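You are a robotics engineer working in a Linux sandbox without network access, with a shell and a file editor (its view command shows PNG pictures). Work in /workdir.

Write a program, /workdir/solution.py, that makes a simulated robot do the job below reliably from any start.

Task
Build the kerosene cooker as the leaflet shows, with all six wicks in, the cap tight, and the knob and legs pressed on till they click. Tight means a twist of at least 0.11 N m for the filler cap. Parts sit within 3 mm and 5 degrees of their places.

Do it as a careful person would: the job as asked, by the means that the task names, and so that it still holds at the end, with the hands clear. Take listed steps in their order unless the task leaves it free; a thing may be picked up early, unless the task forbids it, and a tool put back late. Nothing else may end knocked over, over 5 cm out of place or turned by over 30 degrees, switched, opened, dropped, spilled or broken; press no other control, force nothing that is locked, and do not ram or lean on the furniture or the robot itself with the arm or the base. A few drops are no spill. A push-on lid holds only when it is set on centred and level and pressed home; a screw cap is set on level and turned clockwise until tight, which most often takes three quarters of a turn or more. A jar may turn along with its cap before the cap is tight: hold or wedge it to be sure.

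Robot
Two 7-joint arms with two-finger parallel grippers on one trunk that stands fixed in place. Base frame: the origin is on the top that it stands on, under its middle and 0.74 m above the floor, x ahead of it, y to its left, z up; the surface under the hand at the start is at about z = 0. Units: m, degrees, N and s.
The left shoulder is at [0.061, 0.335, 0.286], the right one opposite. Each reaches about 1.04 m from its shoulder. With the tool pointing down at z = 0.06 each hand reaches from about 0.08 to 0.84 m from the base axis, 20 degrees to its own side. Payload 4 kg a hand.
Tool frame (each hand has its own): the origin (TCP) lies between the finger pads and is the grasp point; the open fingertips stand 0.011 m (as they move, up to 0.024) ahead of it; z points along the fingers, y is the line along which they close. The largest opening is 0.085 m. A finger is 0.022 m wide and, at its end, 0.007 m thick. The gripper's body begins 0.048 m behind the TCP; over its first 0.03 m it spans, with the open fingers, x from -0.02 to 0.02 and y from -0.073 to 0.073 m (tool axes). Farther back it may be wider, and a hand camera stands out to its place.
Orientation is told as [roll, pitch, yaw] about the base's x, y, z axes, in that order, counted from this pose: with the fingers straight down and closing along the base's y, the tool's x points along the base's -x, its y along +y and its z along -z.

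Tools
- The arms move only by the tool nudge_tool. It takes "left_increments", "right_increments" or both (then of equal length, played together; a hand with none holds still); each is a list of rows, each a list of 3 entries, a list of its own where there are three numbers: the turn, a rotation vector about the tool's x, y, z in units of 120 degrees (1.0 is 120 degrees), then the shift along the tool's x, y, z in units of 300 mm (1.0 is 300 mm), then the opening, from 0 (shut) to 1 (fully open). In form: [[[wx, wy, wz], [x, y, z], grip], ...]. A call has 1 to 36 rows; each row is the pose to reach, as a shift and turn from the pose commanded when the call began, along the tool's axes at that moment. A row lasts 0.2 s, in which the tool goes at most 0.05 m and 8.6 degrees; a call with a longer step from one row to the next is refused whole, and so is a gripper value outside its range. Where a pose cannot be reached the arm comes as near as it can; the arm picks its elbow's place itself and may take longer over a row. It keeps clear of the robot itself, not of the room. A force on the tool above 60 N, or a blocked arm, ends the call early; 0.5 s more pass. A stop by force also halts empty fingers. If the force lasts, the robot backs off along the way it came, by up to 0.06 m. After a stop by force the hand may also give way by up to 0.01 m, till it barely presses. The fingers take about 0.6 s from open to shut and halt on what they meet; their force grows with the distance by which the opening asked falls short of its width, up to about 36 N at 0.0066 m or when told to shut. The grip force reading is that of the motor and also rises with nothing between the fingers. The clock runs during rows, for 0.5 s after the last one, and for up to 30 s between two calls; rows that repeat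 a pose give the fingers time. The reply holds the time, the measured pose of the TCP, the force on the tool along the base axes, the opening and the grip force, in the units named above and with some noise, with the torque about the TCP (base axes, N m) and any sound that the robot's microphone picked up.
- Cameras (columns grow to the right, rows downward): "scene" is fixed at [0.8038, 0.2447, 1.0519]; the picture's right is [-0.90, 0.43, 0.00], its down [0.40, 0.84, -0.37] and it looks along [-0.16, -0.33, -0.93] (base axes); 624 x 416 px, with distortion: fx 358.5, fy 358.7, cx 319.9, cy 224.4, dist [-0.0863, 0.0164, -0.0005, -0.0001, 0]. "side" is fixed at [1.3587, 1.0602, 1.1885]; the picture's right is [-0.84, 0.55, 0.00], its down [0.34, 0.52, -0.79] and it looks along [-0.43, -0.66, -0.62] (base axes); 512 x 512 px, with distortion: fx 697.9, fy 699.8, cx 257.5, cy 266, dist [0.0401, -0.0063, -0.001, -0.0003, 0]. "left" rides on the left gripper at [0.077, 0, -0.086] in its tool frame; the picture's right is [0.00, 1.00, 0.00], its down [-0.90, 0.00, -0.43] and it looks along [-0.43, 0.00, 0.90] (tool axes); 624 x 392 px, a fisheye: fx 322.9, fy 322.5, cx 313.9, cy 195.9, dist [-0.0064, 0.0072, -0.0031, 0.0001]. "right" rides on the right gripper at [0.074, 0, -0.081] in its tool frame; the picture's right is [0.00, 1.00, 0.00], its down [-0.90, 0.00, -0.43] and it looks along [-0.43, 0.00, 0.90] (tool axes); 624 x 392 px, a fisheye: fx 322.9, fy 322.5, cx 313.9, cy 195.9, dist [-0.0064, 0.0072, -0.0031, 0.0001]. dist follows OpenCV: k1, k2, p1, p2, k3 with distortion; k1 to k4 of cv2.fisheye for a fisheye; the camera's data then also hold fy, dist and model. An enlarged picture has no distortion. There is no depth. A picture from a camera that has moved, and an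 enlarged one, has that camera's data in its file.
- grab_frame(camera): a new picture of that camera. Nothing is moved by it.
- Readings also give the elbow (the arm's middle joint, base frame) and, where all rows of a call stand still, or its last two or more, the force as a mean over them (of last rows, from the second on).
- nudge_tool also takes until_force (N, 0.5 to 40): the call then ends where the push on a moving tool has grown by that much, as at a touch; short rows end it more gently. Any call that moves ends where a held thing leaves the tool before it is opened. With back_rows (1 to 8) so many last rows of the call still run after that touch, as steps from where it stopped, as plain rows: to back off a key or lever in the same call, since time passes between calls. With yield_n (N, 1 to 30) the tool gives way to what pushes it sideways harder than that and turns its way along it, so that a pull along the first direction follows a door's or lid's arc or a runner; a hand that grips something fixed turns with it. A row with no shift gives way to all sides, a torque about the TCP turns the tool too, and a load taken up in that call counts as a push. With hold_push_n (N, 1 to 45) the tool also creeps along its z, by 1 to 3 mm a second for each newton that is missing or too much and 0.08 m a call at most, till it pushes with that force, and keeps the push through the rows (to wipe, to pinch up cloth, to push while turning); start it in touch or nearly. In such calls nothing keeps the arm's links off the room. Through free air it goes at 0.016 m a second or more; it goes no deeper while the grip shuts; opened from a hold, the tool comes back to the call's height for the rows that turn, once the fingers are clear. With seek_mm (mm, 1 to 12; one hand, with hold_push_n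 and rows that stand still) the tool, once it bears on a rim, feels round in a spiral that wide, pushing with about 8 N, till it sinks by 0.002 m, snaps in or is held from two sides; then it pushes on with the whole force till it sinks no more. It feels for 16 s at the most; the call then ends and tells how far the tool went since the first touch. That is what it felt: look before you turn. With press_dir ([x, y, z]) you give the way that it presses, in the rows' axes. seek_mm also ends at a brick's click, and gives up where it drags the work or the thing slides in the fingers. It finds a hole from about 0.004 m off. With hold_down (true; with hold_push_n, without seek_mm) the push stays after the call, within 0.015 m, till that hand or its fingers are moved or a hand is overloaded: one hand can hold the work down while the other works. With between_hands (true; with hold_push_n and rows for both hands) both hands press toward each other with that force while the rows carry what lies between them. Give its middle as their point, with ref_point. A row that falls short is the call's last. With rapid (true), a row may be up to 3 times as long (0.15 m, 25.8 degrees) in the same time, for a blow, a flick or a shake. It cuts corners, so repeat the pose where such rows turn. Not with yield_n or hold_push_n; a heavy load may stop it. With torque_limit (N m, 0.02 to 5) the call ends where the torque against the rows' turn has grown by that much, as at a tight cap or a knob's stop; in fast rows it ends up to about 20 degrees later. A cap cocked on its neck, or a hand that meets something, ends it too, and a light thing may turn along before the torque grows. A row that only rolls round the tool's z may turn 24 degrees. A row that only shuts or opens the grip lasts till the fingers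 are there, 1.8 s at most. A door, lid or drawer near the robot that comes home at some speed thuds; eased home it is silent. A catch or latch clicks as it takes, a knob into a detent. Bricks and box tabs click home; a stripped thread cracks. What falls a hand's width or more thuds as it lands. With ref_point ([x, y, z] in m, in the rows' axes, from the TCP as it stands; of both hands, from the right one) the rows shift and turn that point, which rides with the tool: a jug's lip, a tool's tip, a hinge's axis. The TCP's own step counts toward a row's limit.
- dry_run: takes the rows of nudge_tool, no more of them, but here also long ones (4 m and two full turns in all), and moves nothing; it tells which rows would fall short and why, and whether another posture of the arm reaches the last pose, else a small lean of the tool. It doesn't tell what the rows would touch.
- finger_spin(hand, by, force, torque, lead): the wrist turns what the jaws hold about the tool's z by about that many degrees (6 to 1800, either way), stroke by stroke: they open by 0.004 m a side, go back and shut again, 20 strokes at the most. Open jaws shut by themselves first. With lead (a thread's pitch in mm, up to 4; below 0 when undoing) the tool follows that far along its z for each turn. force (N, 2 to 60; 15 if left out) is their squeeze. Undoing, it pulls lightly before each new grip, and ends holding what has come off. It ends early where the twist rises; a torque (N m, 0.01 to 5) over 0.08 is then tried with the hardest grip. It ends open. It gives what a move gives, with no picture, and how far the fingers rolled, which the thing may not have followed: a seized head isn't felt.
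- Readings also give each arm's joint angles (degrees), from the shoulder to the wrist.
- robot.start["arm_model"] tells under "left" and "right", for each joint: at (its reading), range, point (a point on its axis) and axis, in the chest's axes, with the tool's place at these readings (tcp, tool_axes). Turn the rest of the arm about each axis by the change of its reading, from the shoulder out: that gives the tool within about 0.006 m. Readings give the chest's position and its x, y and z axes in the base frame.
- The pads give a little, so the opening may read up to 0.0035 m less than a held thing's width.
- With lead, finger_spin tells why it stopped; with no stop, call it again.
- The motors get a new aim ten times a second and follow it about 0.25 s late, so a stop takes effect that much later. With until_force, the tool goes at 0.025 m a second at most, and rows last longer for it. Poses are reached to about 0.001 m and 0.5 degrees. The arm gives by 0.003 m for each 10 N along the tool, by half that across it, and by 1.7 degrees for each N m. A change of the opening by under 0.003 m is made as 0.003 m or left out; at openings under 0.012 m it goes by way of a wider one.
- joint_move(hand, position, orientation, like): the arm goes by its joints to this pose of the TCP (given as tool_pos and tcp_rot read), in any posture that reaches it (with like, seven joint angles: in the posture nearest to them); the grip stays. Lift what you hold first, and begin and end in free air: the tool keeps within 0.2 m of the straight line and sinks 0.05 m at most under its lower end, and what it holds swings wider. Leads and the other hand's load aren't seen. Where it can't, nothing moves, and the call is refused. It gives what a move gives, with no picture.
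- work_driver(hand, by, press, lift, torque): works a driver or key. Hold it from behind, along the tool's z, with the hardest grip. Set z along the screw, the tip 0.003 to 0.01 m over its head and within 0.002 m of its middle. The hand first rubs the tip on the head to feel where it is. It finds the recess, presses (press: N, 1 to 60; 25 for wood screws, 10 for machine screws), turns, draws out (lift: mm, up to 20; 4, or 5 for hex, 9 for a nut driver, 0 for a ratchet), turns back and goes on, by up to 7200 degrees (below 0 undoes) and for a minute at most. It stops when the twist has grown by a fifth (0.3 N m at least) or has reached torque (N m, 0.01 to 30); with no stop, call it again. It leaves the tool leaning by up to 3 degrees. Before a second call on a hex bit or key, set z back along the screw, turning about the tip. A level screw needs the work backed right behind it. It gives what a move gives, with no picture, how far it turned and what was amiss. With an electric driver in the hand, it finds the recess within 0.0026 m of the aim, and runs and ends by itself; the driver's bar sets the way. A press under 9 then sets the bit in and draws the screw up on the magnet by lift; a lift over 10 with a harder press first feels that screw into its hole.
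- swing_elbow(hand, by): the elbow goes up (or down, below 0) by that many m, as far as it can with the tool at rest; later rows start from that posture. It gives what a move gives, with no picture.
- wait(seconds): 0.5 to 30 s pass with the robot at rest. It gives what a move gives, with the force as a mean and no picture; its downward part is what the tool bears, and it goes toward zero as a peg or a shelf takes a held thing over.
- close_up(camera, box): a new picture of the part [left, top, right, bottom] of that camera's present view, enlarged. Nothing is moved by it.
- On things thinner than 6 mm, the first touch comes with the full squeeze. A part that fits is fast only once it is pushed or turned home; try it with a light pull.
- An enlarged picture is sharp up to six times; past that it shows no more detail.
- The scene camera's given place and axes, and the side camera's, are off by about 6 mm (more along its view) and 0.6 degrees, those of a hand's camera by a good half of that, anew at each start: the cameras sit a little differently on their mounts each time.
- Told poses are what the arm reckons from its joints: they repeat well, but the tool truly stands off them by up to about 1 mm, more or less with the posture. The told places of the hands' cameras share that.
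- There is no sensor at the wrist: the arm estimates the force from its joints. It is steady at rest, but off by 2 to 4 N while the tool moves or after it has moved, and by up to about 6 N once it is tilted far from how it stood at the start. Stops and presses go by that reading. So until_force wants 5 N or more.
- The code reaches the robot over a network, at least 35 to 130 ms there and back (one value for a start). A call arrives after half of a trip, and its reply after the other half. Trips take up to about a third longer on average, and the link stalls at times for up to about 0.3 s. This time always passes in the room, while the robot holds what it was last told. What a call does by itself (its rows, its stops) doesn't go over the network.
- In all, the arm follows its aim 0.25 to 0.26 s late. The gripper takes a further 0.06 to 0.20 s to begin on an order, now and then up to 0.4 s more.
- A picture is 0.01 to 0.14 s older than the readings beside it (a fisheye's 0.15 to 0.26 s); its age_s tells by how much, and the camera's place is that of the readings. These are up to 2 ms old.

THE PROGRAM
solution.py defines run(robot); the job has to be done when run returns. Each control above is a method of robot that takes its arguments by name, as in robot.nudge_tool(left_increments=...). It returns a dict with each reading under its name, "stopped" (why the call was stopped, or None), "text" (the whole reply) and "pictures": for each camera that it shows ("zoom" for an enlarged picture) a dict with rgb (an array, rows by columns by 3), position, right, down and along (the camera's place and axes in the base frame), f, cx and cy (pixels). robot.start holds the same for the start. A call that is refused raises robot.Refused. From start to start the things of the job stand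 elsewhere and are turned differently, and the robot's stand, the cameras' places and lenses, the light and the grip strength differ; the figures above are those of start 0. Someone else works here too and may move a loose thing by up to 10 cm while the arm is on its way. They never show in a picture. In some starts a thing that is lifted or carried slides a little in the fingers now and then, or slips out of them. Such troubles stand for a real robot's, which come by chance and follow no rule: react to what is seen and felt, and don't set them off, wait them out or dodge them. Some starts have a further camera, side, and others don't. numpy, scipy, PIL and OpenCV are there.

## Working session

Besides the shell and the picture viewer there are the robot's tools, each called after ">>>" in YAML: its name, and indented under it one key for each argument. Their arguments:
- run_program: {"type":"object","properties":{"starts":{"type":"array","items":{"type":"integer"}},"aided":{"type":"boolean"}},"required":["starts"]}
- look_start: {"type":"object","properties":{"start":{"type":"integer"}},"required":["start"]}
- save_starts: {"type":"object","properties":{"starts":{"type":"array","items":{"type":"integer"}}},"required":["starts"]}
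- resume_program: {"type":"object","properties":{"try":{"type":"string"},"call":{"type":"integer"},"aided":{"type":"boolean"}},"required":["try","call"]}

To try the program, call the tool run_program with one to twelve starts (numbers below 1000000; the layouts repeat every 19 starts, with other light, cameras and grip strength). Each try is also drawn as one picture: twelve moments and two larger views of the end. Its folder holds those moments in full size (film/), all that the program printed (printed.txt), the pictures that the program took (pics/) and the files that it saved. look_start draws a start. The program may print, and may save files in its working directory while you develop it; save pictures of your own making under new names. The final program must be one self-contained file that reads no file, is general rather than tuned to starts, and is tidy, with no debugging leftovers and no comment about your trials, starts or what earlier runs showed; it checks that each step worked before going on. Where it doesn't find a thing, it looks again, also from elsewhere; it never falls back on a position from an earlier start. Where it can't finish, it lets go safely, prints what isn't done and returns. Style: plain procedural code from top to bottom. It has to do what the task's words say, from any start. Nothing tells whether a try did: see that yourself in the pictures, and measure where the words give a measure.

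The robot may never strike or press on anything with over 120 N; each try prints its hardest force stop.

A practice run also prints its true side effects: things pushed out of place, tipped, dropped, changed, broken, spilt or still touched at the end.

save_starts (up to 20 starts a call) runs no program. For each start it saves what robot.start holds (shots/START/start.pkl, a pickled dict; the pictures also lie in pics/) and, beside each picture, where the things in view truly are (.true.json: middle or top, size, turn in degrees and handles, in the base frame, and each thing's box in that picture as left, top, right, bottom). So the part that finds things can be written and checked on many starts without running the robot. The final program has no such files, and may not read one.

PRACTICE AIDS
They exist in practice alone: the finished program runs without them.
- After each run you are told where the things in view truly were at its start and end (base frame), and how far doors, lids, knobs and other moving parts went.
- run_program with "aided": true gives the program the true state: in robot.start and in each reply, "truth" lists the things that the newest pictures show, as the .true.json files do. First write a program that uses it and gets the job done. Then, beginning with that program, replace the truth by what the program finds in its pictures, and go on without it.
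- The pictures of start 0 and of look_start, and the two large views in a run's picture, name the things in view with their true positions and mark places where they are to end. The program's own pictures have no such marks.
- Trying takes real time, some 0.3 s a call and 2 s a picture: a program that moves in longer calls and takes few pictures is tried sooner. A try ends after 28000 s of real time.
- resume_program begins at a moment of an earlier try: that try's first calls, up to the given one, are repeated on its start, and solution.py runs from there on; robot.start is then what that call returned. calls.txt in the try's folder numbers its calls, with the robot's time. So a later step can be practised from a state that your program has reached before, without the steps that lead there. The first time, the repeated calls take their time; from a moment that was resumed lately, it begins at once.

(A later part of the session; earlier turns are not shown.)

```bash
cd /workdir/dev; cat e10.py dbg.py build.py e9.py
```

```text
def run(robot):
    restore(robot,'022_start37',161)
    S.done_n=len(S.done)
    del STEPS[8:]
    try:
        build()
    except (Again, Trouble, robot.Refused) as reason:
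        note("stopped:", reason); print(reason)
    note("end", len(S.done))
np.set_printoptions(suppress=True, linewidth=200, legacy='1.25')
def overlay(view, items, scale=1, others=()):
    im=cv2.resize(np.clip(view.rgb[...,::-1],0,255).astype(np.uint8),None,fx=scale,fy=scale,interpolation=cv2.INTER_CUBIC)
    for kind,T in items:
        f=SHAPES[kind]
        P=apply(T,outline(kind,T,eye_pose(view)[:3,3],max(f.radius,f.height/2)/10)[0]); P=P[in_sight(view,P,others)]
        for u,v in (project(view,P)+.5)*scale-.5:
            cv2.circle(im,(int(u*16),int(v*16)),16,(255,0,255),-1,cv2.LINE_AA,4)
    return im
def fmt(T):
    return '[%.1f %.1f %.1f] tilt %.1f hd %.0f yaw %.1f'%(*(T[:3,3]*1000),tilt_of(T),heading(T[:3,2]),heading(T[:3,0]))
import pickle as _pk, time as _tm
_T0=_tm.time(); _VIEWS=[]; _N=[0]; _LOG=[]; _FIRST=[True]; _LIMIT=[3900]
def note(*a):
    line=' '.join(str(round(float(x),3)) if isinstance(x,(float,np.floating)) else str(x) for x in a)
    line='[%d t%.0f r%.0f v%d] '%(_N[0],getattr(S,'reading',{}).get('time',0),_tm.time()-_T0,len(_VIEWS)-1)+line
    if hasattr(S,'robot'):
        open('notes.txt','a').write(line+'\n')
    else: print(line)
def trace(name,arguments,reply):
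    if _tm.time()-_T0>_LIMIT[0]: raise SystemError('real-time guard')
    _N[0]+=1; _LOG[:]=[reply]
    with open('state.pkl','ab') as f: _pk.dump((_N[0]-1,_pk.dumps({k:v for k,v in S.__dict__.items() if k not in('robot','reading') and (k!='lens' or _N[0]==1 or _FIRST[0])})),f)
    _FIRST[0]=False
    h=arguments.get('hand') or next((k[:-11] for k in arguments if k.endswith('_increments')),None)
    if name in('close_up','grab_frame'): return
    h=h or 'left'
    opts={k:v for k,v in arguments.items() if not k.endswith('_increments') and k not in('like','orientation','position')}
    extra=[l for l in reply['text'].split('\n') if not l.startswith(('time','left_','right_','chest','left joints','right joints'))]
    T=tool_pose(h)
    open('trace.txt','a').write('%d t%.1f %s %s n%d %s p%s rot%s F%s M%s w%.1f g%.0f j7 %.0f sw %.0f %s\n'%(_N[0],reply['time'],name,h,len(arguments.get(h+'_increments',[])),opts,np.round(T[:3,3]*1000,1),reply[h+'_tcp_rot'],reply[h+'_wrist_force'],reply[h+'_wrist_torque'],reply[h+'_gripper_width']*1000,reply[h+'_finger_force'],joints_of(h)[6],swivel_of(h),extra))
def keep_view(view):
    d=dict(view.__dict__); d['rgb']=view.rgb.astype(np.uint8); d['maps']={}
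    d['things']=dict(S.things); d['held']={k:dict(v.__dict__) for k,v in S.held.items()}; d['mount_error']=dict(S.mount_error); d['truth']=S.reading.get('truth'); d['call']=_N[0]
    _VIEWS.append(1)
    with open('views.pkl','ab') as f: _pk.dump(d,f)
def load_views(run):
    out=[]
    with open(run+'/views.pkl','rb') as f:
        while True:
            try: d=_pk.load(f)
            except EOFError: return out
            d['rgb']=d['rgb'].astype(np.float32); out.append(SimpleNamespace(**d))

def restore(robot,run,call):
    """state as it was when call+1 was made"""
    S.robot,S.reading=robot,dict(robot.start); _N[0]=call
    import os; S.shunned=[]; S.bumps=0
    if os.path.exists('/workdir/runs/'+run+'/state.pkl'):
        with open('/workdir/runs/'+run+'/state.pkl','rb') as f:
            while True:
                try: n,d=_pk.load(f)
                except EOFError: break
                if n>call: break
                S.__dict__.update(_pk.loads(d))
    else:
        st=_pk.load(open('/workdir/shots/%s/start.pkl'%run.split('start')[1],'rb'))
        set_up(SimpleNamespace(start=st)); S.robot,S.reading=robot,dict(robot.start)
        v=[v for v in load_views('/workdir/runs/'+run) if v.call<=call][-1]
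        S.things=v.things; S.held={k:SimpleNamespace(**h) for k,h in v.held.items()}; S.mount_error=v.mount_error
        S.opening={h:0 if h in S.held else width_of(h) for h in HANDS}

def last(hand):
    r=_LOG[0]; return bool(r['stopped']), r[hand+'_wrist_force'], r.get('heard','')
import glob,sys,re
def source(debug=True,extra=()):
    txt=''.join(open(f).read() for f in sorted(glob.glob('/workdir/dev/src/*.py')))
    if not debug:
        txt=''.join(l for l in txt.splitlines(True) if not l.rstrip().endswith('#DBG'))
    else:
        txt+='\n'+open('/workdir/dev/dbg.py').read()
    for f in extra: txt+='\n'+open(f).read()
    return txt
def load():
    import types
    m=types.ModuleType('sol'); src=source(); open('/tmp/sol_dev.py','w').write(src); exec(compile(src,'/tmp/sol_dev.py','exec'),m.__dict__); return m
if __name__=='__main__':
    a=sys.argv[1:]
    if a[:1]==['final']: open('/workdir/solution.py','w').write(source(False).rstrip()+'\n')
    else: open('/workdir/solution.py','w').write(source(True,a))
    compile(open('/workdir/solution.py').read(),'solution.py','exec')
import random as _rnd
_play=play; _D=SimpleNamespace(at=None,rng=None)
def play(hand,path,**options):
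    if _D.at is not None and hand in S.held and not options and len(path)>7 and np.linalg.norm((path[-1]-tool_pose(hand))[:2,3])>.05:
        k=min(int(_D.at*len(path)),len(path)-1,30); _D.at=None
        start=inverse(tool_pose(hand)); rows=[]; w=min(S.held[hand].width+.012,OPEN)
        for i,T in enumerate((path+[path[-1]]*4)[:k+4]):
            st=start@T; rows.append([(np.degrees(rotvec_of(st))/120).tolist(),(st[:3,3]/.3).tolist(),w/OPEN if i>=k else 0])
        note('DROP',S.held[hand].name,k,len(path),fmt(path[k]@S.held[hand].pose))
        reply=command('nudge_tool',**{hand+'_increments':rows}); S.opening[hand]=w
        rise(hand,.04); set_opening(hand,0)
        return dict(reply,stopped='the held thing left the tool')
    return _play(hand,path,**options)
_mount=mount
def mount(job):
    if job.name not in _D.armed:
        _D.armed.add(job.name)
        _D.at=_D.rng.uniform(.1,FAR) if _D.rng.random()<CHANCE.get(job.kind,.45) else None
    _mount(job)
def run(robot):
    set_up(robot); _D.armed=set(); _D.rng=_rnd.Random(str(robot.start['left_tool_pos'])+str(robot.start['pictures']['scene']['f'])+SALT)
    survey()
    while len(S.done)<len(STEPS):
        try: build()
        except Trouble as e:
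            job=next(job for job in STEPS if job.name not in S.done)
            print('FAILED',job.name,e); note('FAILED',job.name,e); put_back_loads(); S.bumps=0; S.upset=False
            STEPS.remove(job)
            if job.kind in('leg','small sleeve'): STEPS[:]=[j for j in STEPS if j.kind!={'leg':'ring','small sleeve':'spreader'}[job.kind]]
    note('end',len(S.done))
def print(*a): note('print:',*a) if 'FAILED' not in a else __builtins__['print'](*a) if isinstance(__builtins__,dict) else __builtins__.print(*a)
SALT='b'; FAR=1.0; CHANCE={'wick':.25,'leg':.45}
```

```bash
cd /workdir/dev; cat src/60_find.py
```

```text
# ---------------------------------------------------------------- finding the parts

LIES_AT = {"cap": 90, "knob": 90, "wick": 90, "leg": 90, "small sleeve": 90, "wide sleeve": 90, "shield": 90,
           "spreader": 145}
CAN_FLIP = ("cap", "knob", "ring")
KEPT_WITH = {"leg": ("shield", "wide sleeve", "small sleeve", "spreader", "cap"), "wick": ("ring", "knob")}


def others_than(*names):
    carried = [held.name for held in S.held.values()]
    return [(kind, T) for name, (kind, T) in S.things.items()
            if name not in names and name not in carried and len(SHAPES[kind].solids)]


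def stance_at(kind, toward, tilt):
    """A pose with the thing's middle at the origin."""
    return turn_z(toward) @ turn_y(tilt) @ pose(-UP * SHAPES[kind].height / 2)


def level_ways(kind, spots, turn_step):
    """The ways a thing can rest on a level floor over these spots, as (stances, spots, penalty):
    upright, upside down and on its side."""
    form, ways = SHAPES[kind], []
    levels = np.array([floor_under(spots, 0.004), floor_under(spots, -0.004)])
    for level in np.unique(levels):
        floor = spots[(levels == level).any(axis=0)] + UP * level
        ways.append(([stance_at(kind, 0, 0)], floor + UP * form.height / 2, 0))
        if kind in CAN_FLIP:
            ways.append(([stance_at(kind, 0, 180)], floor + UP * form.height / 2, 0.02 if kind in LIES_AT else 0.12))
        if kind in LIES_AT:
            lying = [stance_at(kind, toward, LIES_AT[kind]) for toward in np.arange(0, 360, turn_step)]
            ways.append((lying, floor - UP * apply(lying[0], SURFACES[kind])[:, 2].min(), 0.02))
    return ways


def height_map(name, spots, reach, cell):
    """How high all but one thing stand around the spots, as an image, and each spot's index in it."""
    low, high = spots.min(axis=0), spots.max(axis=0)
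    cells = grid((low + high) / 2, (high - low).max() / 2 + reach + 2 * cell, cell)
    count = round(np.sqrt(len(cells)))
    heights, cloud = floor_under(cells).astype(np.float32), obstacles([name], posts=False)
    cloud = cloud[((cloud > cells[0]) & (cloud < cells[-1]))[:, :2].all(axis=1)]
    index = [np.round((points - cells[0]) / cell).astype(int) @ (1, count, 0) for points in (cloud, spots)]
    np.maximum.at(heights, index[0], cloud[:, 2])
    return cv2.morphologyEx(heights.reshape(count, count), cv2.MORPH_CLOSE, np.ones((3, 3))), index[1]


def leaning_ways(name, kind, spots, turn_step):
    """The ways a thing can rest on edges and on other things: let down on them at each tilt, it
    stays at those tilts at which its middle comes lowest."""
    form, cell = SHAPES[kind], 0.003
    heights, index = height_map(name, spots, size_of(kind), cell)
    window = np.ones((2 * int(size_of(kind) / cell) + 1,) * 2)
    uneven = cv2.morphologyEx(heights, cv2.MORPH_GRADIENT, window).ravel()[index] > 0.004
    spots, index = spots[uneven], index[uneven]
    surface = surface_points(kind, min(form.radius, 0.012))
    tilts = np.linspace(-180, 180, 4 * round(90 / max(turn_step / 2, 4)), endpoint=False)
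    ways = [([], [], penalty) for penalty in (0.03, 0.05, 0.04 if kind in LIES_AT else 0.13)]
    for toward in np.arange(0, 180, turn_step) if len(spots) else ():
        stances, lifts = [stance_at(kind, toward, tilt) for tilt in tilts], []
        for stance in stances:
            points = apply(stance, surface)
            points = points[points[:, 2].argsort()]
            under, lowest = np.unique(np.round(points / cell).astype(int) @ (1, len(heights), 0), return_index=True)
            lifts.append((heights.ravel()[under[:, None] + index] - points[lowest, 2:].astype(np.float32)).max(axis=0))
        stable = np.less(lifts, np.minimum(np.roll(lifts, 1, axis=0), np.roll(lifts, -1, axis=0)))
        for tilt, stance, lift, stays in zip(np.abs(tilts), stances, lifts, stable):
            if tilt % 90 == 0:
                stays &= lift > floor_under(spots) + (form.radius if tilt == 90 else form.height / 2) + 0.003
            if stays.any() and (tilt <= 90 or kind in CAN_FLIP + ("spreader",)):
                way = ways[int(tilt / 90 + 0.5)]
                way[0].append(stance)
                way[1].append(spots[stays] + UP * lift[stays, None])
    return [way for way in ways if way[0]]


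def overlap(kind, T, others):
    """The share of a thing in this pose that would lie inside other things."""
    core = apply(T, [(x + dx, y + dy, z) for inner, outer, z0, z1, x, y in SHAPES[kind].solids
                     for z in np.linspace(z0, z1, int((z1 - z0) / 0.005) + 3)[1:-1]
                     for dx, dy, _ in around((inner + outer) / 2, z, int(outer / MM) + 1)])
    inside = np.zeros(len(core), bool)
    for other, U in others:
        inner, outer, z0, z1, x, y = SHAPES[other].solids.T[:, :, None]
        px, py, pz = apply(inverse(U), core).T
        away = np.hypot(px - x, py - y)
        inside |= ((away >= inner) & (away < outer) & (pz > z0) & (pz < z1)).any(axis=0)
    return inside.mean()


def onto_streak(T, views):
    """Slides a lying leg along its own line, either way round, till body and pin cover its blue streak."""
    across, along = np.meshgrid(np.arange(-7, 8), np.arange(-25, 147))
    points = apply(level_sideways("leg", T), np.dstack([0 * along, across, along]) * MM) + UP * 2 * MM
    strip = sum(np.log(sample(view.rgb, project(view, points))[..., 0] + 10) for view in views)
    strip = strip - strip[:, [0, -1]].mean(axis=1, keepdims=True)
    strip = np.clip(strip / max(np.median(strip[:, 7]), 0.01), 0, 1) - 0.5
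    covers = [(rows[k + 2:k + 107, 3:12].sum() + rows[k + 107:k + 120, 5:10].sum(), U @ pose(UP * (k - 25) * MM))
              for rows, U in ((strip, T), (strip[::-1], end_for_end("leg", T))) for k in range(51)]
    note("pin", round(max(c for c, _ in covers[:51])), round(max(c for c, _ in covers[51:])))  #DBG
    return max(covers, key=lambda cover: cover[0])[1]


def fit_flat(name, kind, T, views, slack):
    """Measures a thing that may have been shifted and turned by about slack mm, but not tipped."""
    swing = np.degrees(slack * MM / max(SHAPES[kind].radius, SHAPES[kind].height / 2))
    return fit(kind, T, views, (slack, slack, 0.15, 0.15, 0.15, swing), pose(middle_of(kind, T)), others_than(name),
               slack / 2.5 * MM)


def refit(name, kind, T, views, slack=3.0):
    """Measures a resting thing anew, starting from a pose that is right to about slack mm. A tipped
    one is taken to stand on its lowest point, unless that is well off the floor."""
    look, blue_views = as_seen(kind, T, views)
    if look != kind:
        T = onto_streak(fit_flat(name, kind, T, views, slack)[0], blue_views)
    form, others, fits = SHAPES[kind], others_than(name), []
    swing = np.degrees(slack * MM / max(form.radius, form.height / 2))
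    pivot = pose(middle_of(kind, T)) @ turn_z(heading(T[:3, 2]))
    level = min(tilt_of(T) % 90, -tilt_of(T) % 90) < 1.5
    if level and apply(T, SURFACES[kind])[:, 2].min() < floor_under(pivot[:3, 3], 0.005) + 0.002:
        return fit_flat(name, kind, T, views, slack)
    for over in (0, -1, 1, -2, 2):
        start = pivot @ turn_y(over * min(swing + 1, 6)) @ inverse(pivot) @ T
        foot = min(apply(start, SURFACES[kind]), key=lambda point: point[2])
        gap = min((foot[2] - floor_under(foot, margin) for margin in (-0.003, 0.003)), key=abs)
        down = UP * gap * (abs(gap) < 0.005)
        spread = (slack, slack, 0.3 if abs(gap) < 0.005 else slack, swing, swing, swing)
        U, share = fit(kind, shifted(start, -down), views, spread, pose(foot - down, pivot[:3, :3]), others,
                       slack / 2.5 * MM)
        fits.append((U, share - 0.005 * abs(over)))
    return max(fits, key=lambda found: found[1])


def shade_of(kind, T, views, others):
    """How well a thing in this pose shows its colour, from 0 to 1. White tells nothing on the bright burner."""
    kind, views = as_seen(kind, T, views)
    colour, points, shades = SHAPES[kind].colour, apply(T, SHAPES[kind].face), []
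    for view in views if colour and (colour != "white" or floor_under(T[:3, 3]) <= BOARD_TOP) else ():
        pixels = project(view, points[in_sight(view, points, others)])
        shades += list(sample(colour_field(view, colour), pixels[None])[0]) if len(pixels) else []
    return np.mean(shades) if shades else 0.5


def best_ways(name, kind, views, spots, step, count=1, most=1.0):
    """The best rough (score, penalty, pose) matches for each way of resting whose penalty is not
    over most, best first."""
    form, rough = SHAPES[kind], []
    turns = np.clip(round(3 * max(form.radius, form.height / 2) / step), 12, 36 if form.radius > 0.01 else 90)
    ways = level_ways(kind, spots, 360 / turns) + (leaning_ways(name, kind, spots, 360 / turns) if most > 0.02 else [])
    look = "ring band" if kind == "ring" else kind
    for stances, places, penalty in [way for way in ways if way[2] <= most]:
        for score, T in best_matches(look, views, stances, places, step, count, 0.02):
            if kind == "ring":
                score, T = best_matches(kind, views, [T @ turn_z(a) for a in range(0, 120, 2)],
                                        grid((0, 0), step, step / 2), step)[0]
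            rough.append((score - penalty - min(overlap(kind, T, others_than(name)), 0.3), penalty, T))
    return sorted(rough, key=lambda match: -match[0])


def settle_on(name, kind, views, near, reach, step):
    """Tries every way of resting close to a point. Returns the best score and pose."""
    others, found = others_than(name), []
    rough = best_ways(name, kind, views, grid(near, reach, step), step)
    for first, penalty, T in [match for match in rough[:4] if match[0] > 0.6 * rough[0][0]] or rough[:1]:
        T, share = refit(name, kind, T, views, 1.5 * step / MM)
        found.append((0.75 * share + 0.25 * first + 0.3 * (shade_of(kind, T, views, others) - 0.7) - penalty
                      - min(2 * overlap(kind, T, others), 0.5), T))
        note("   cand", kind, first, share, shade_of(kind, T, views, others), overlap(kind, T, others), found[-1][0], fmt(T)) if getattr(S, "verbose", 0) else 0  #DBG
    return max(found, key=lambda match: match[0])


def search(name, kind, views, centre, reach, count=3, anywhere=False):
    """Likely poses of a thing in wide pictures of the table around a point, as (score, pose), best
    first. Unless it may be anywhere, it is taken to stand clear of the other things."""
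    form = SHAPES[kind]
    step = np.clip(size_of(kind) / 12, 0.0025, 0.006)
    spots = grid(centre, reach, step)
    for other, T in () if anywhere else others_than(name, "ring"):
        if tilt_of(T) < 45:
            spots = spots[np.linalg.norm((spots - T[:3, 3])[:, :2], axis=1) > SHAPES[other].radius + 0.5 * form.radius]
    places, found = [], []
    for most in (0.02, 1.0):
        rough = best_ways(name, kind, views, spots, step, count, most)
        enough = len(found) + count
        for score, _, T in rough:
            middle = middle_of(kind, T)
            if (score >= min(0.6 * rough[0][0], rough[0][0]) and len(found) < enough
                    and all(np.linalg.norm(middle - other) > 2 * step for other in places)):
                places.append(middle)
                found.append(settle_on(name, kind, views, middle, 3 * step, step / 2))
                if found[-1][0] > 0.65:
                    break
        if max(score for score, _ in found) > 0.5:
            break
    return sorted(found, key=lambda match: -match[0])


def hole_rows_brightness(T, views):
    """How bright the small sleeve is where its rows of holes should run; they lie nearer its foot."""
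    shades = []
    for view in views:
        facing = heading(apply(inverse(T), eye_pose(view)[:3, 3]))
        points = [(*polar(24.45, facing + a), 10.3 + 7 * row) for a in range(-40, 41, 2) for row in range(7)]
        shades.append(np.log(sample(view.rgb, project(view, apply(T, np.array(points) * MM))[None]) + 10).mean())
    return np.mean(shades)


def right_way_round(kind, T, views):
    """Turns a thing's pose end for end where its holes or its bore show that it lies the other way."""
    flipped = end_for_end(kind, T)
    if kind == "small sleeve" and tilt_of(T) > 45:
        note("holes", hole_rows_brightness(T, views), hole_rows_brightness(flipped, views))  #DBG
        return min((T, flipped), key=lambda U: hole_rows_brightness(U, views))
    if kind + " bore" not in SHAPES:
        return T
    facing = [(unit(eye_pose(view)[:3, 3] - U[:3, 3]) @ -U[:3, 2], k, view)
              for k, U in enumerate((T, flipped)) for view in views]
    squareness, end, view = max(facing, key=lambda choice: choice[0])
    if squareness < 0.3:
        return T
    share = fit(kind + " bore", (T, flipped)[end], [view], (0.4, 0.4, 0.4, 1, 1, 1), coarse=0.3 * MM)[1]
    note("bore", kind, end, share, squareness)  #DBG
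    return (T, flipped)[end if share > 0.45 else 1 - end]


def nearest_hand(point):
    return min(HANDS, key=lambda hand: np.linalg.norm(S.shoulder[hand] - point))


def examine(name, kind, near):
    """Looks closely at a thing from two sides. Returns whether it is there, and notes its pose."""
    hand = nearest_hand(near)
    make_way(hand)
    toward = heading(S.shoulder[hand] - near)
    radius = size_of(kind) + 0.02
    views = [look_at(hand, near, radius, 0.19 + radius, aside=polar(0.13, toward + turn)) for turn in (60, -60)]
    score, T = settle_on(name, kind, views, near, 0.016, 0.0016)
    T, share = refit(name, kind, T, views, 1.0)
    note("examine", name, score, share, fmt(T))  #DBG
    there = score + share > 0.88
    if there:
        if kind + " bore" in SHAPES and abs(T[2, 2]) < 0.5:
            aside = max((0.16 * T[:2, 2], -0.16 * T[:2, 2]), key=lambda way: way @ (S.shoulder[hand] - near)[:2])
            views = [look_at(hand, middle_of(kind, T), radius, 0.19 + radius, aside=aside)]
            T = refit(name, kind, T, views, 1.0)[0]
        S.things[name] = (kind, right_way_round(kind, T, views))
    return there


def find(name, kind):
    """Looks for a thing that is not where it was: first around there, then all over the table."""
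    S.things.pop(name, None)
    tank, left, right = (S.things[thing][1][:3, 3] for thing in ("tank", "left board", "right board"))
    places = [tank, left, right] + [(board + S.shoulder[hand] * (1, 1, 0)) / 2
                                    for board, hand in ((left, "left"), (right, "right"))]
    last = S.last_seen.get(name, tank) * (1, 1, 0)
    tried = []
    for k, centre in enumerate([last] + sorted(places, key=lambda place: np.linalg.norm(place - last))):
        hand = nearest_hand(centre)
        make_way(hand)
        reach = 0.25 if k else 0.15
        found = []
        with suppress(OutOfSight):
            found = search(name, kind, survey_views(hand, centre, reach), centre, reach, 4, anywhere=True)
        for score, T in found[:3]:
            middle = middle_of(kind, T)
            note("find", name, score, fmt(T))  #DBG
            if score > 0.25 and all(np.linalg.norm(middle - other) > 0.012 for other in tried):
                tried.append(middle)
                with suppress(OutOfSight):
                    if examine(name, kind, middle):
                        return
    raise Trouble(f"the {name} is nowhere to be seen")


def survey_board(hand, views):
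    """Notes where a board, its row of holders and the parts on and around it stand."""
    board = S.things[hand + " board"][1]
    board = best_matches("board", views, [pose(turn=board[:3, :3]) @ turn_z(a) for a in range(-5, 6)],
                         grid(board[:2, 3], 0.04, 0.003), 0.003)[0][1]
    board = fit("board", board, views, (3, 3, 0.1, 0.05, 0.05, 1), coarse=2 * MM)[0]
    S.things[hand + " board"] = ("board", board)
    stances = [pose(UP * BOARD_TOP, board[:3, :3]) @ turn_z(a) for a in (0, 90)]
    rows = {row: best_matches(row + " row", views, stances, grid(board[:2, 3], 0.17, 0.002), 0.002)[0] for row in ROWS}
    row = max(rows, key=lambda row: rows[row][0])
    T, share = fit(row + " row", rows[row][1], views, (2, 2, 0.3, 0.1, 0.1, 1.5), coarse=1.2 * MM)
    note(row, rows[row][0], share, fmt(inverse(board) @ T))  #DBG
    if share < 0.27:
        raise Trouble(f"no row of holders shows on the {hand} board")
    for k, y in enumerate(ROWS[row]):
        place = pose(apply(T, (0, y * MM, 0)) * (1, 1, 0) + UP * BOARD_TOP)
        S.things[f"{row} {k + 1}"], S.things[f"{row} holder {k + 1}"] = (row, place), (row + " holder", place)
    for kind in KEPT_WITH[row]:
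        score, T = search(kind, kind, views, board[:2, 3], 0.26)[0]
        S.last_seen[kind] = board[:3, 3]
        note(kind, score, fmt(T))  #DBG
        if score > 0.35:
            S.things[kind] = (kind, T)
```

```bash
cd /workdir/dev; cat src/40_arms.py
```

```text
# ---------------------------------------------------------------- the arms and the room they need

UPPER_ARM, FOREARM, WRIST_TO_TOOL = 0.4208, 0.3143, 0.3095
JOINT_SIGNS = {"left": np.array([-1, 1, 1, 1, 1, 1, 1]), "right": np.array([1, 1, -1, 1, -1, 1, -1])}
JOINT_LIMITS = np.array([165, 115, 165, 141, 160, 111, 158])
OPEN = 0.085


def command(name, **arguments):
    reply = getattr(S.robot, name)(**arguments)
    S.reading.update(reply)
    S.clicks += any(sound in str(reply.get("heard", "")) for sound in ("snap", "click"))
    trace(name, arguments, reply)  #DBG
    return reply


def tool_pose(hand):
    turn = Rotation.from_euler("xyz", S.reading[hand + "_tcp_rot"], degrees=True).as_matrix()
    return pose(S.reading[hand + "_tool_pos"], turn) @ DOWN


def joints_of(hand):
    return np.array(S.reading[hand + "_joint angles"])


def width_of(hand):
    return S.reading[hand + "_gripper_width"]


def arm_links(hand, joints):
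    """The elbow's and the wrist's place and the tool's pose at these joint angles."""
    a = joints * JOINT_SIGNS[hand]
    elbow = pose(S.shoulder[hand]) @ turn_z(a[0]) @ turn_y(a[1]) @ pose(UP * UPPER_ARM)
    wrist = elbow @ turn_z(a[2]) @ turn_y(a[3]) @ pose(UP * FOREARM)
    tool = wrist @ turn_z(a[4]) @ turn_y(a[5]) @ turn_z(a[6] + 180) @ pose(UP * WRIST_TO_TOOL)
    return elbow[:3, 3], wrist[:3, 3], tool


def elbow_axes(hand, wrist):
    out = unit(wrist - S.shoulder[hand])
    up = unit(UP - out * out[2])
    return out, up, np.cross(up, out) * (1 if hand == "left" else -1)


def swivel_of(hand):
    """By how many degrees the elbow is swung outward from straight up."""
    elbow, wrist, _ = arm_links(hand, joints_of(hand))
    _, up, side = elbow_axes(hand, wrist)
    return heading([(elbow - S.shoulder[hand]) @ up, (elbow - S.shoulder[hand]) @ side])


def posture(hand, T, swivel=15):
    """Joint angles for a tool pose with the elbow up, or None if it is not well within reach."""
    wrist = apply(T, (0, 0, -WRIST_TO_TOOL))
    span = np.linalg.norm(wrist - S.shoulder[hand])
    if not 0.2 < span < 0.716:
        return None
    out, up, side = elbow_axes(hand, wrist)
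    along = (UPPER_ARM ** 2 - FOREARM ** 2 + span ** 2) / (2 * span)
    rise, swing = polar(np.sqrt(max(UPPER_ARM ** 2 - along ** 2, 0)), swivel)
    upper = unit(out * along + up * rise + side * swing)
    forward = 1 if upper[:2] @ out[:2] > 0 else -1
    a1, a2 = heading(upper * forward), forward * angle_between(upper, UP)
    A = (turn_z(a1) @ turn_y(a2))[:3, :3]
    lower = A.T @ (wrist - S.shoulder[hand] - upper * UPPER_ARM)
    a3, a4 = heading(lower), angle_between(lower, UP)
    M = (A @ (turn_z(a3) @ turn_y(a4))[:3, :3]).T @ (T @ turn_z(180))[:3, :3]
    joints = np.array([a1, a2, a3, a4, heading(M[:, 2]), angle_between(M[:, 2], UP), heading([-M[2, 0], M[2, 1]])])
    return joints * JOINT_SIGNS[hand] if (np.abs(joints) < JOINT_LIMITS).all() and joints[5] > 12 else None


def strain(joints):
    """Grows from 0 as a posture nears a joint's limit or the arm's full stretch."""
    return (np.sum(np.clip((np.abs(joints) - JOINT_LIMITS) / 30 + 1, 0, 1) ** 2)
            + np.clip((45 - joints[3]) / 20, 0, 1) ** 2 + np.clip((35 - joints[5]) / 20, 0, 1) ** 2)


def surface_points(kind, rise=0.012):
    """Points all over a thing, in its own frame, to keep the hands off."""
    if kind == "leaflet":
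        k, y = np.meshgrid(np.linspace(0, 1.06, 22), np.linspace(-0.225, 0.225, 31))
        return np.c_[0.008 - 0.16 * k.ravel(), y.ravel(), 0.258 * k.ravel()]
    if kind == "board":
        return np.vstack([np.linspace(line[:3], line[3:], 60) for line in SHAPES[kind].lines])
    points = []
    for inner, outer, z0, z1, x, y in SHAPES[kind].solids:
        levels = [(outer, z) for z in np.linspace(z0, z1, int((z1 - z0) / rise) + 2)]
        for r, z in levels + [(r, z1) for r in np.arange(inner, outer - 0.002, 0.008)]:
            points += [(x + dx, y + dy, z) for dx, dy, _ in around(r, z, int(2 * np.pi * r / 0.006) + 4)]
    return np.array(points)


SURFACES = {kind: surface_points(kind) for kind in SHAPES}


def obstacles(without=(), posts=True):
    carried = [held.name for held in S.held.values()]
    clouds = [apply(T, SURFACES[kind]) for name, (kind, T) in S.things.items()
              if name not in without and name not in carried]
    if posts:
        clouds.append([(x + dx, y + dy, z)
                       for x, y, top in ((0, 0, 0.7), (*S.shoulder["left"][:2], 0.2), (*S.shoulder["right"][:2], 0.2))
                       for z in np.arange(0, top, 0.025) for dx, dy, _ in around(0.06, z, 14)])
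    return np.vstack([np.zeros((1, 3))] + clouds)


def floor_under(points, margin=0.0):
    """The height of the table, board or tank under each point."""
    height = np.zeros(np.shape(points)[:-1])
    for kind, T in S.things.values():
        if kind == "board":
            local = np.abs(apply(inverse(T), points)[..., :2])
            height = np.maximum(height, BOARD_TOP * (local < np.array([0.15, 0.14]) + margin).all(axis=-1))
        for radius, level in TANK_LEVELS if kind == "tank" else ():
            away = np.linalg.norm(points[..., :2] - T[:2, 3], axis=-1)
            height = np.maximum(height, level * MM * (away < radius * MM + margin))
    return height


def floor_gap(T, boxes):
    corners = apply(T, np.stack([np.where(pick, boxes[:, 1], boxes[:, 0]) for pick in np.ndindex(2, 2, 2)]))
    return (corners[..., 2] - floor_under(corners)).min()


def hand_clearance(T, width, cloud):
    """How far the hand stays off the points, 0.04 m at most, and off the floor."""
    boxes, local = hand_boxes(width), apply(inverse(T), cloud)
    low, high = boxes[:, 0], boxes[:, 1]
    local = local[((local > low.min(axis=0) - 0.04) & (local < high.max(axis=0) + 0.04)).all(axis=1)]
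    outside = np.maximum(low[:, None] - local, local - high[:, None])
    gaps = np.linalg.norm(np.maximum(outside, 0), axis=2) + np.minimum(outside.max(axis=2), 0)
    return gaps.min(initial=0.04), floor_gap(T, boxes)


def arm_clearance(hand, joints, cloud):
    elbow, wrist, _ = arm_links(hand, joints)
    cloud = cloud[(cloud[:, 2] > min(wrist[2], elbow[2], 0.28) - 0.1)
                  & (np.linalg.norm(cloud[:, :2] - S.shoulder[hand][:2], axis=1) > 0.07)]
    links = np.vstack([np.linspace(S.shoulder[hand], elbow, 10), np.linspace(elbow, wrist, 8)])
    return np.linalg.norm(cloud[:, None] - links, axis=2).min(initial=1) - 0.05


def box_around(kind):
    form = SHAPES[kind]
    return np.array([[(-form.radius, -form.radius, 0), (form.radius, form.radius, form.height)]])


def lift_needed(T, boxes, cloud, margin):
    """How far boxes, given in the frame T, must rise to pass over the points and the floor."""
    boxes = boxes + np.array([-margin, margin])[:, None]
    span = apply(T, np.stack([np.where(pick, boxes[:, 1], boxes[:, 0]) for pick in np.ndindex(2, 2, 2)]))[..., :2]
    cloud = cloud[((cloud[:, :2] > span.min(axis=(0, 1))) & (cloud[:, :2] < span.max(axis=(0, 1)))).all(axis=1)]
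    local, ray = apply(inverse(T), cloud), np.where(np.abs(T[2, :3]) < 1e-6, 1e-6, T[2, :3])
    a, b = (boxes[:, None, 0] - local) / ray, (boxes[:, None, 1] - local) / ray
    enter, leave = np.minimum(a, b).max(axis=2), np.maximum(a, b).min(axis=2)
    return (-enter[enter < leave]).max(initial=-floor_gap(T, boxes))


# ---------------------------------------------------------------- moving

def lose_sight(name, point):
    S.last_seen[name] = np.array(point)
    S.things.pop(name, None)
    raise Again(f"the {name} is not where it was")


def check_load(hand):
    held = S.held[hand]
    if width_of(hand) < held.width - 2.5 * MM:
        del S.held[hand]
        middle = middle_of(held.kind, tool_pose(hand) @ held.pose)
        S.upset |= np.linalg.norm((middle - S.things["tank"][1][:3, 3])[:2]) < 0.14 + size_of(held.kind)
        print(f"the {held.name} slipped out of the fingers")
        note("dropped", held.name, fmt(tool_pose(hand) @ held.pose))  #DBG
        lose_sight(held.name, middle)


def play(hand, path, **options):
    """Runs the tool through a list of poses, one for each row. Returns the last reply."""
    for _ in range(len(path) // 20 + 3):
        start = inverse(tool_pose(hand))
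        rows = []
        for T in path[:36]:
            step = start @ T
            if rows and turn_between(step, np.eye(4)) > 170:
                break
            rows.append([(np.degrees(rotvec_of(step)) / 120).tolist(), (step[:3, 3] / 0.3).tolist(),
                         S.opening[hand] / OPEN])
        reply = command("nudge_tool", **{hand + "_increments": rows}, **options)
        if hand in S.held and S.opening[hand] == 0:
            check_load(hand)
        rest = path[len(rows):]
        if reply["stopped"] or not rest:
            return reply
        path = between(tool_pose(hand), rest[0], 0.04) + rest[1:]
    raise Again(f"the {hand} arm cannot follow its way")


def between(A, B, step, turn=7.0):
    """Poses on the straight way from A to B, at most step m and turn degrees apart."""
    count = int(max(np.linalg.norm(B[:3, 3] - A[:3, 3]) / step, turn_between(A, B) / turn)) + 1
    rotvec = rotvec_of(inverse(A) @ B)
    return [shifted(A @ turn_by(rotvec * k / count), (B[:3, 3] - A[:3, 3]) * k / count) for k in range(1, count + 1)]


def line_to(hand, goal, step=0.015, rest=0, **options):
    return play(hand, between(tool_pose(hand), goal, step, 4.0) + [goal] * rest, **options)


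def rise(hand, by, step=0.012, rest=0):
    return line_to(hand, shifted(tool_pose(hand), UP * by), step, rest)


def set_opening(hand, width):
    S.opening[hand] = float(np.clip(width, 0, OPEN))
    return play(hand, [tool_pose(hand)] * (2 if width > 0 else 4))


def within_reach(hand, T):
    """The pose, leaned about the fingertips as far as it takes to bring the wrist within reach."""
    for _ in range(25):
        arm = apply(T, (0, 0, -WRIST_TO_TOOL)) - S.shoulder[hand]
        span = np.linalg.norm(arm)
        if 0.24 < span < 0.718:
            break
        axis = unit(np.cross(T[:3, 2], arm)) * np.radians(1.5 if span > 0.5 else -1.5)
        T = pose(T[:3, 3], turn_by(axis)[:3, :3] @ T[:3, :3])
    return T


def crossing(hand, start, goal):
    """Poses straight across from start to goal, on which the tool turns the way its joints allow."""
    first, last = joints_of(hand), posture(hand, goal, np.clip(swivel_of(hand), 0, 30))
    last = posture(hand, goal) if last is None else last
    if last is None:
        return [start] + between(start, goal, 0.015, 5.0)
    errors = [rotvec_of(inverse(arm_links(hand, q)[2]) @ T) for q, T in ((first, start), (last, goal))]
    count = int(max(np.linalg.norm(goal[:2, 3] - start[:2, 3]) / 0.015, np.abs(last - first).max() / 8)) + 1
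    path = []
    for k in np.linspace(0, 1, count + 1):
        T = arm_links(hand, first + k * (last - first))[2] @ turn_by(errors[0] + k * (errors[1] - errors[0]))
        T[:3, 3] = start[:3, 3] + k * (goal[:3, 3] - start[:3, 3])
        path.append(T)
    return path


def paced(corners, step):
    """Rows along a chain of poses, which start and end gently."""
    fine = [corners[0]]
    for T in corners[1:]:
        fine += between(fine[-1], T, step / 6, 7.6 / 6)
    effort = np.cumsum([0] + [max(np.linalg.norm(A[:3, 3] - B[:3, 3]) / step, turn_between(A, B) / 7.6)
                              for A, B in zip(fine, fine[1:])])
    rows, k = [], 0
    while k < len(fine) - 1:
        stride = min(1, 0.4 + 0.6 * effort[k], 0.3 + 0.4 * (effort[-1] - effort[k]))
        k = max(k + 1, np.searchsorted(effort, effort[k] + stride, side="right") - 1)
        rows.append(fine[k])
    return rows


def travel(hand, goal):
    """Goes to a pose in free air, over all that stands on the way. A load is kept low."""
    if swivel_of(hand) > 36 and joints_of(hand)[6] < 130:
        command("swing_elbow", hand=hand, by=0.2)
    start, cloud, held = tool_pose(hand), obstacles(posts=False), S.held.get(hand)
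    boxes = np.vstack([hand_boxes(width_of(hand)), hand_boxes(S.opening[hand])])
    straight = crossing(hand, start, goal)
    heights = np.array([T[2, 3] for T in straight])
    way = np.arange(len(straight)) * max(np.linalg.norm(goal[:2, 3] - start[:2, 3]) / len(straight), 0.006)
    if held:
        heights[1:-1] = 0
    path, margin = straight, 0.016 + 0.03 * S.bumps
    for _ in range(2):
        needed = [T[2, 3] + max(lift_needed(T, boxes, cloud, margin),
                                lift_needed(T @ held.pose, box_around(held.kind), cloud, margin) if held else -1)
                  for T in path]
        slopes = 1.2 * np.maximum(np.abs(way - way[:, None]) - 0.017, 0)
        heights = (np.maximum(heights, needed) - slopes).max(axis=1) if held else np.maximum(
            heights, (needed - slopes / 2).max(axis=1))
        path = [within_reach(hand, pose((*T[:2, 3], z), T[:3, :3])) for T, z in zip(straight, heights)]
    reply = play(hand, paced([start] + path + [goal], 0.03 if held else 0.044) + [goal])
    if not reply["stopped"] and off_pose(hand, goal):
        reply = line_to(hand, goal, rest=1)
    if reply["stopped"] and "left the tool" not in reply["stopped"]:
        S.bumps, S.upset = S.bumps + 1, True
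        rise(hand, 0.05)
        raise (Again if S.bumps < 3 else Trouble)(f"the {hand} hand met something on its way")


def off_pose(hand, goal):
    T = tool_pose(hand)
    return np.linalg.norm(T[:3, 3] - goal[:3, 3]) > 0.004 or turn_between(T, goal) > 2.5


def home_pose(hand):
    """High and out to the hand's own side, with the wrist in the middle of its range."""
    side = 25 if hand == "left" else -25
    return pose(S.shoulder[hand] + (*polar(0.42, side), 0.06)) @ turn_z(side + 180) @ DOWN


def straighten(hand):
    """Brings the arm home by its joints, which also puts the elbow back up."""
    T = tool_pose(hand)
    if T[2, 3] < 0.33:
        line_to(hand, within_reach(hand, shifted(T, UP * (0.34 - T[2, 3]))), 0.03)
    goal = home_pose(hand)
    angles = Rotation.from_matrix((goal @ DOWN)[:3, :3]).as_euler("xyz", degrees=True)
    command("joint_move", hand=hand, position=goal[:3, 3].tolist(), orientation=angles.tolist(),
            like=posture(hand, goal).tolist())


def go_home(hand):
    if np.linalg.norm(tool_pose(hand)[:3, 3] - home_pose(hand)[:3, 3]) > 0.02:
        travel(hand, home_pose(hand))


def make_way(hand):
    """Gets a hand ready for work and the other one out of its way."""
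    go_home(HANDS[hand == "left"])
    if not -25 < swivel_of(hand) < 75:
        straighten(hand)
```

```bash
cd /workdir/dev; cat src/70_grips.py; cat t61.py; ls /workdir/runs | tail -40
```

```text
# ---------------------------------------------------------------- choosing a grip

def pinch(place, lean, thickness, reach=0.0, release=7.0, makeshift=0.0):
    """A grip whose fingertips stand reach mm beyond a place on a thing, leaning about the closing line.
    A makeshift one costs that much more, and only serves to move the thing to a better spot."""
    tool = place @ turn_y(lean) @ DOWN @ pose(UP * (reach * MM - finger_tip(thickness * MM)))
    return SimpleNamespace(tool=tool, lean=lean, thickness=thickness * MM, release=(thickness + release) * MM,
                           cost=min(abs(lean), 33) / 18 + makeshift, mounts=not makeshift)


def safe_reach(radius, lean):
    """How far leaning fingertips may reach past the axis of a thing that lies on its side."""
    cos, sin = np.abs(polar(1, lean))
    return min((radius - 1.5 - 11 * cos) / sin, 6)


def between_pads(kind, in_tool, width):
    """Whether a thing in this pose in the tool's frame would touch the pads."""
    x, y, z = apply(in_tool, surface_points(kind, 0.003)).T
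    return ((np.abs(x) < 0.011) & (np.abs(np.abs(y) - width / 2) < 0.002) & (z < finger_tip(width) - MM)).any()


def round_grips(radius, low, steep_low=None):
    """Grips across a round thing that keep the fingers above the height low. The steep ones also
    keep them off the table when the thing lies on its side."""
    grips = []
    for lean in (0, 15, -15, 28, -28) + ((50, 56, 61) + ((-33, -40) if radius > 10 else ()) if steep_low else ()):
        cos, sin = polar(1, abs(lean))
        steep = abs(lean) > 30
        reach = safe_reach(radius, lean) if steep else min(radius / 3, 4)
        height = (steep_low if steep else low) + reach * cos + 11 * sin
        grips.append(pinch(pose(UP * height * MM), lean, 2 * radius, reach))
    return grips


def side_grips(kind, radius, height, shares=(0.5,)):
    """Makeshift grips across a thing that lies on its side, at these shares of its length."""
    grips = [pinch(pose(UP * height * share * MM), side * lean, 2 * radius, safe_reach(radius, lean),
                   makeshift=0.1 + abs(lean - 90) / 40 + 2 * abs(share - 0.5))
             for share in shares for lean in (90, 75, 105, 61, 119) for side in (1, -1)]
    return [grip for grip in grips if between_pads(kind, inverse(grip.tool), grip.thickness)]


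def end_grips(length):
    """Makeshift grips of a short rod by its two ends, in the middle or at a corner of the pads."""
    across = pose(UP * length / 2 * MM) @ turn_by((np.pi / 2, 0, 0))
    return [pinch(across @ pose((aside * MM, 0, 0)), 0, length, 2, makeshift=3) for aside in (0, 8.5, -8.5)]


def both_ends(grips, height):
    turned = [SimpleNamespace(**vars(grip)) for grip in grips]
    for grip in turned:
        grip.tool, grip.mounts = pose(UP * height * MM) @ turn_y(180) @ grip.tool, False
    return grips + turned


def wall_grips(radius, low, thickness, turns, release):
    return [pinch(pose(np.array([radius, 0, low + 11 * np.sin(np.radians(abs(lean)))]) * MM) @ turn_z(turn),
                  lean, thickness, release=release) for turn in turns for lean in (0, 12, -12, 22, -22, 33, -33)]


GRIPS = {"cap": both_ends(round_grips(13.1, 2.6, 2.2), 17) + side_grips("cap", 13.1, 17),
         "knob": both_ends(round_grips(11.4, 2.6, 2.2), 18) + side_grips("knob", 11.4, 18),
         "wick": round_grips(4, 25, 23) + side_grips("wick", 4, 40, (0.5, 0.1, 0.9)) + end_grips(40),
         "leg": round_grips(6, 80, 56) + side_grips("leg", 6, 108, (0.5, 0.3, 0.7, 0.08, 0.92)),
         "small sleeve": round_grips(24.3, 44, 25) + side_grips("small sleeve", 24.3, 65, (0.5, 0.2, 0.8)),
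         "spreader": round_grips(7.5, 12.5) + [pinch(pose(UP * (13.3 + polar(11, abs(lean))[1]) * MM), lean, 15, 2.5)
                                               for lean in (40, -40, 52, -52)]
         + [pinch(pose(UP * 8.5 * MM), lean, 57.8, 5, makeshift=0.1) for lean in (110, -110, 120, -120)],
         "wide sleeve": wall_grips(44.3, 52, 4, (90, -90), 4.5),
         "shield": wall_grips(58.2, 84, 3.7, (90, -90), 7), "ring": wall_grips(47, 7, 6, (0, 180), 7)}
HOVER = 0.055


def spins_of(kind):
    return [turn_z(a) for a in range(0, 360, 120 if kind == "ring" else 15)]


def keep_spin(kind, old, new):
    """The pose new, spun about its own axis to lie as close as it can to old."""
    if kind == "ring":
        return min((new @ spin for spin in spins_of(kind)), key=lambda T: turn_between(T, old))
    M = new[:3, :3].T @ old[:3, :3]
    return new @ turn_z(heading([M[0, 0] + M[1, 1], M[1, 0] - M[0, 1]]))


def level_sideways(kind, T):
    """The same pose of a round thing, spun about its axis till its y axis is level."""
    if kind == "ring":
        return T
    return pose(T[:3, 3]) @ turn_z(heading(T[:3, 2])) @ turn_y(tilt_of(T))


def usable(hand, tools, width, cloud, above, watch=None):
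    """Those tool poses that the hand can come down to from above, as (cost, pose, joints).
    From up there its camera should see the point watch."""
    options = []
    near = cloud[np.linalg.norm(cloud[:, :2] - tools[0][:2, 3], axis=1) < 0.45]
    for T in tools:
        joints = posture(hand, T) if abs(T[2, 1]) < 0.2 and T[2, 2] < -0.45 else None
        high = None if joints is None else posture(hand, shifted(T, UP * above))
        if high is None:
            continue
        gap, floor = hand_clearance(T, width, near)
        if gap < 1.2 * MM or floor < 0.8 * MM or arm_clearance(hand, joints, cloud) < 0.015:
            continue
        if lift_needed(T, hand_boxes(width), near[near[:, 2] > T[2, 3] - 0.01], 0.7 * MM) > 0:
            continue
        cost = max(strain(joints), strain(high)) + 2.5 * max(0, 1 - gap / 0.008) ** 2 + 4 * abs(T[2, 1])
        cost += 2 * sum(np.linalg.norm((T - U)[:3, 3]) < 0.008 and turn_between(T, U) < 20 for U in S.shunned)
        if watch is not None:
            eye = apply(T, S.mount[hand][:3, 3]) + UP * above
            cost += 3 * np.mean([np.any([behind_solids(apply(inverse(U), watch + grid((0, 0), 0.008, 0.008)),
                                                       apply(inverse(U), eye), SHAPES[kind].solids, 0)
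                                         for kind, U in S.things.values() if kind in ("shield", "wide sleeve", "tank")],
                                        axis=0)])
        options.append((cost, T, joints))
    return options


def plan_move(name, T, goals, grips, above, watch=None):
    """The easiest way to take a thing from the pose T to one of the goals, or None."""
    kind, cloud, best = S.things[name][0], obstacles([name]), None
    ends = [T, end_for_end(kind, T)] if kind == "wick" else [T]
    starts = [level_sideways(kind, end) @ spin for end in ends for spin in spins_of(kind)]
    for hand in sorted(HANDS, key=lambda hand: np.linalg.norm(S.shoulder[hand] - T[:3, 3])):
        now = joints_of(hand)
        for grip in sorted(grips, key=lambda grip: grip.cost):
            if best and grip.cost + 0.5 > best.cost:
                break
            for room in (0.013, 0.007):
                width = min(grip.thickness + room, OPEN)
                picks = usable(hand, [start @ grip.tool for start in starts], width, cloud, HOVER)
                if picks:
                    break
            places = picks and usable(hand, [goal @ grip.tool for goal in goals], grip.release, cloud, above, watch)
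            for pick_cost, pick, first in picks:
                for place_cost, place, last in places:
                    cost = (grip.cost + pick_cost + place_cost + 100 * (0.013 - room)
                            + (np.abs(first - now).max() + np.abs(last - first).max()) / 200)
                    if not best or cost < best.cost:
                        best = SimpleNamespace(cost=cost, hand=hand, grip=grip, width=width, pick=pick, place=place,
                                               start=pick @ inverse(grip.tool), goal=place @ inverse(grip.tool))
    return best

import sys,time; from why import *
import why, rnd
from t41 import case
def fake_take(name,plan): S.log.append('%s aside(tilt %d lean %d %s)'%(name,tilt_of(plan.goal),plan.grip.lean,plan.hand[0])); S.things[name]=(S.things[name][0],plan.goal if name!='spreader' else pose(plan.goal[:3,3]*(1,1,0)+UP*floor_under(plan.goal[:3,3])))
M.take=fake_take; M.put_down=lambda *a: None
class Shoved(Exception): pass
def fake_make_way(hand): raise Shoved(sys._getframe(1).f_locals['plan'])
M.make_way=fake_make_way
def solve(name):
    job=[j for j in STEPS if j.name==name][0]; S.log=[]
    for _ in range(7):
        T=S.things[job.name][1]; plan=plan_mount(job,T)
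        if plan: S.log.append('mount'); return True
        try: M.free_up(job)
        except Again: pass
        except Shoved as e: p=e.args[0]; S.things[name]=(job.kind,p.goal); S.log.append('shove(%s %s)'%(p.hand[0],np.round((p.end-p.start)[:2,3]*1000)))
        except Trouble as e: return False
    return False
def setup(a):
    k,s=a.split(':'); k=k.replace('_',' ')
    if k.startswith('025'):
        name=s.replace('_',' '); run=k.replace(' ','_')
        call=[int(l[1:].split()[0]) for l in open('/workdir/runs/'+run+'/notes.txt') if 'FAILED '+name in l][0]
        load(run,call)
    elif k=='rnd':
        s,name=s.split(','); name=name.replace('_',' '); rnd.layout(int(s))
        for j in STEPS:
            if j.name==name: break
            S.things[j.name]=(j.kind,seat_of(j))
    else: name=case(int(s),k)[0].name
    return name
if sys.argv[0].endswith('t61.py'):
  for a in sys.argv[1:]:
    t=time.time(); name=setup(a)
    print(a,solve(name),S.log,'%.0fs'%(time.time()-t),flush=True)
022_start36
022_start37
022_start38
022_start39
022_start40
023_start37
024_start41
024_start42
024_start43
024_start44
024_start45
024_start46
024_start47
024_start48
024_start49
024_start50
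024_start51
024_start52
025_start19
025_start20
025_start21
025_start22
025_start23
025_start24
025_start25
025_start26
025_start27
025_start28
026_start53
026_start54
026_start55
026_start56
026_start57
026_start58
026_start59
026_start60
026_start61
026_start62
026_start63
026_start64
```

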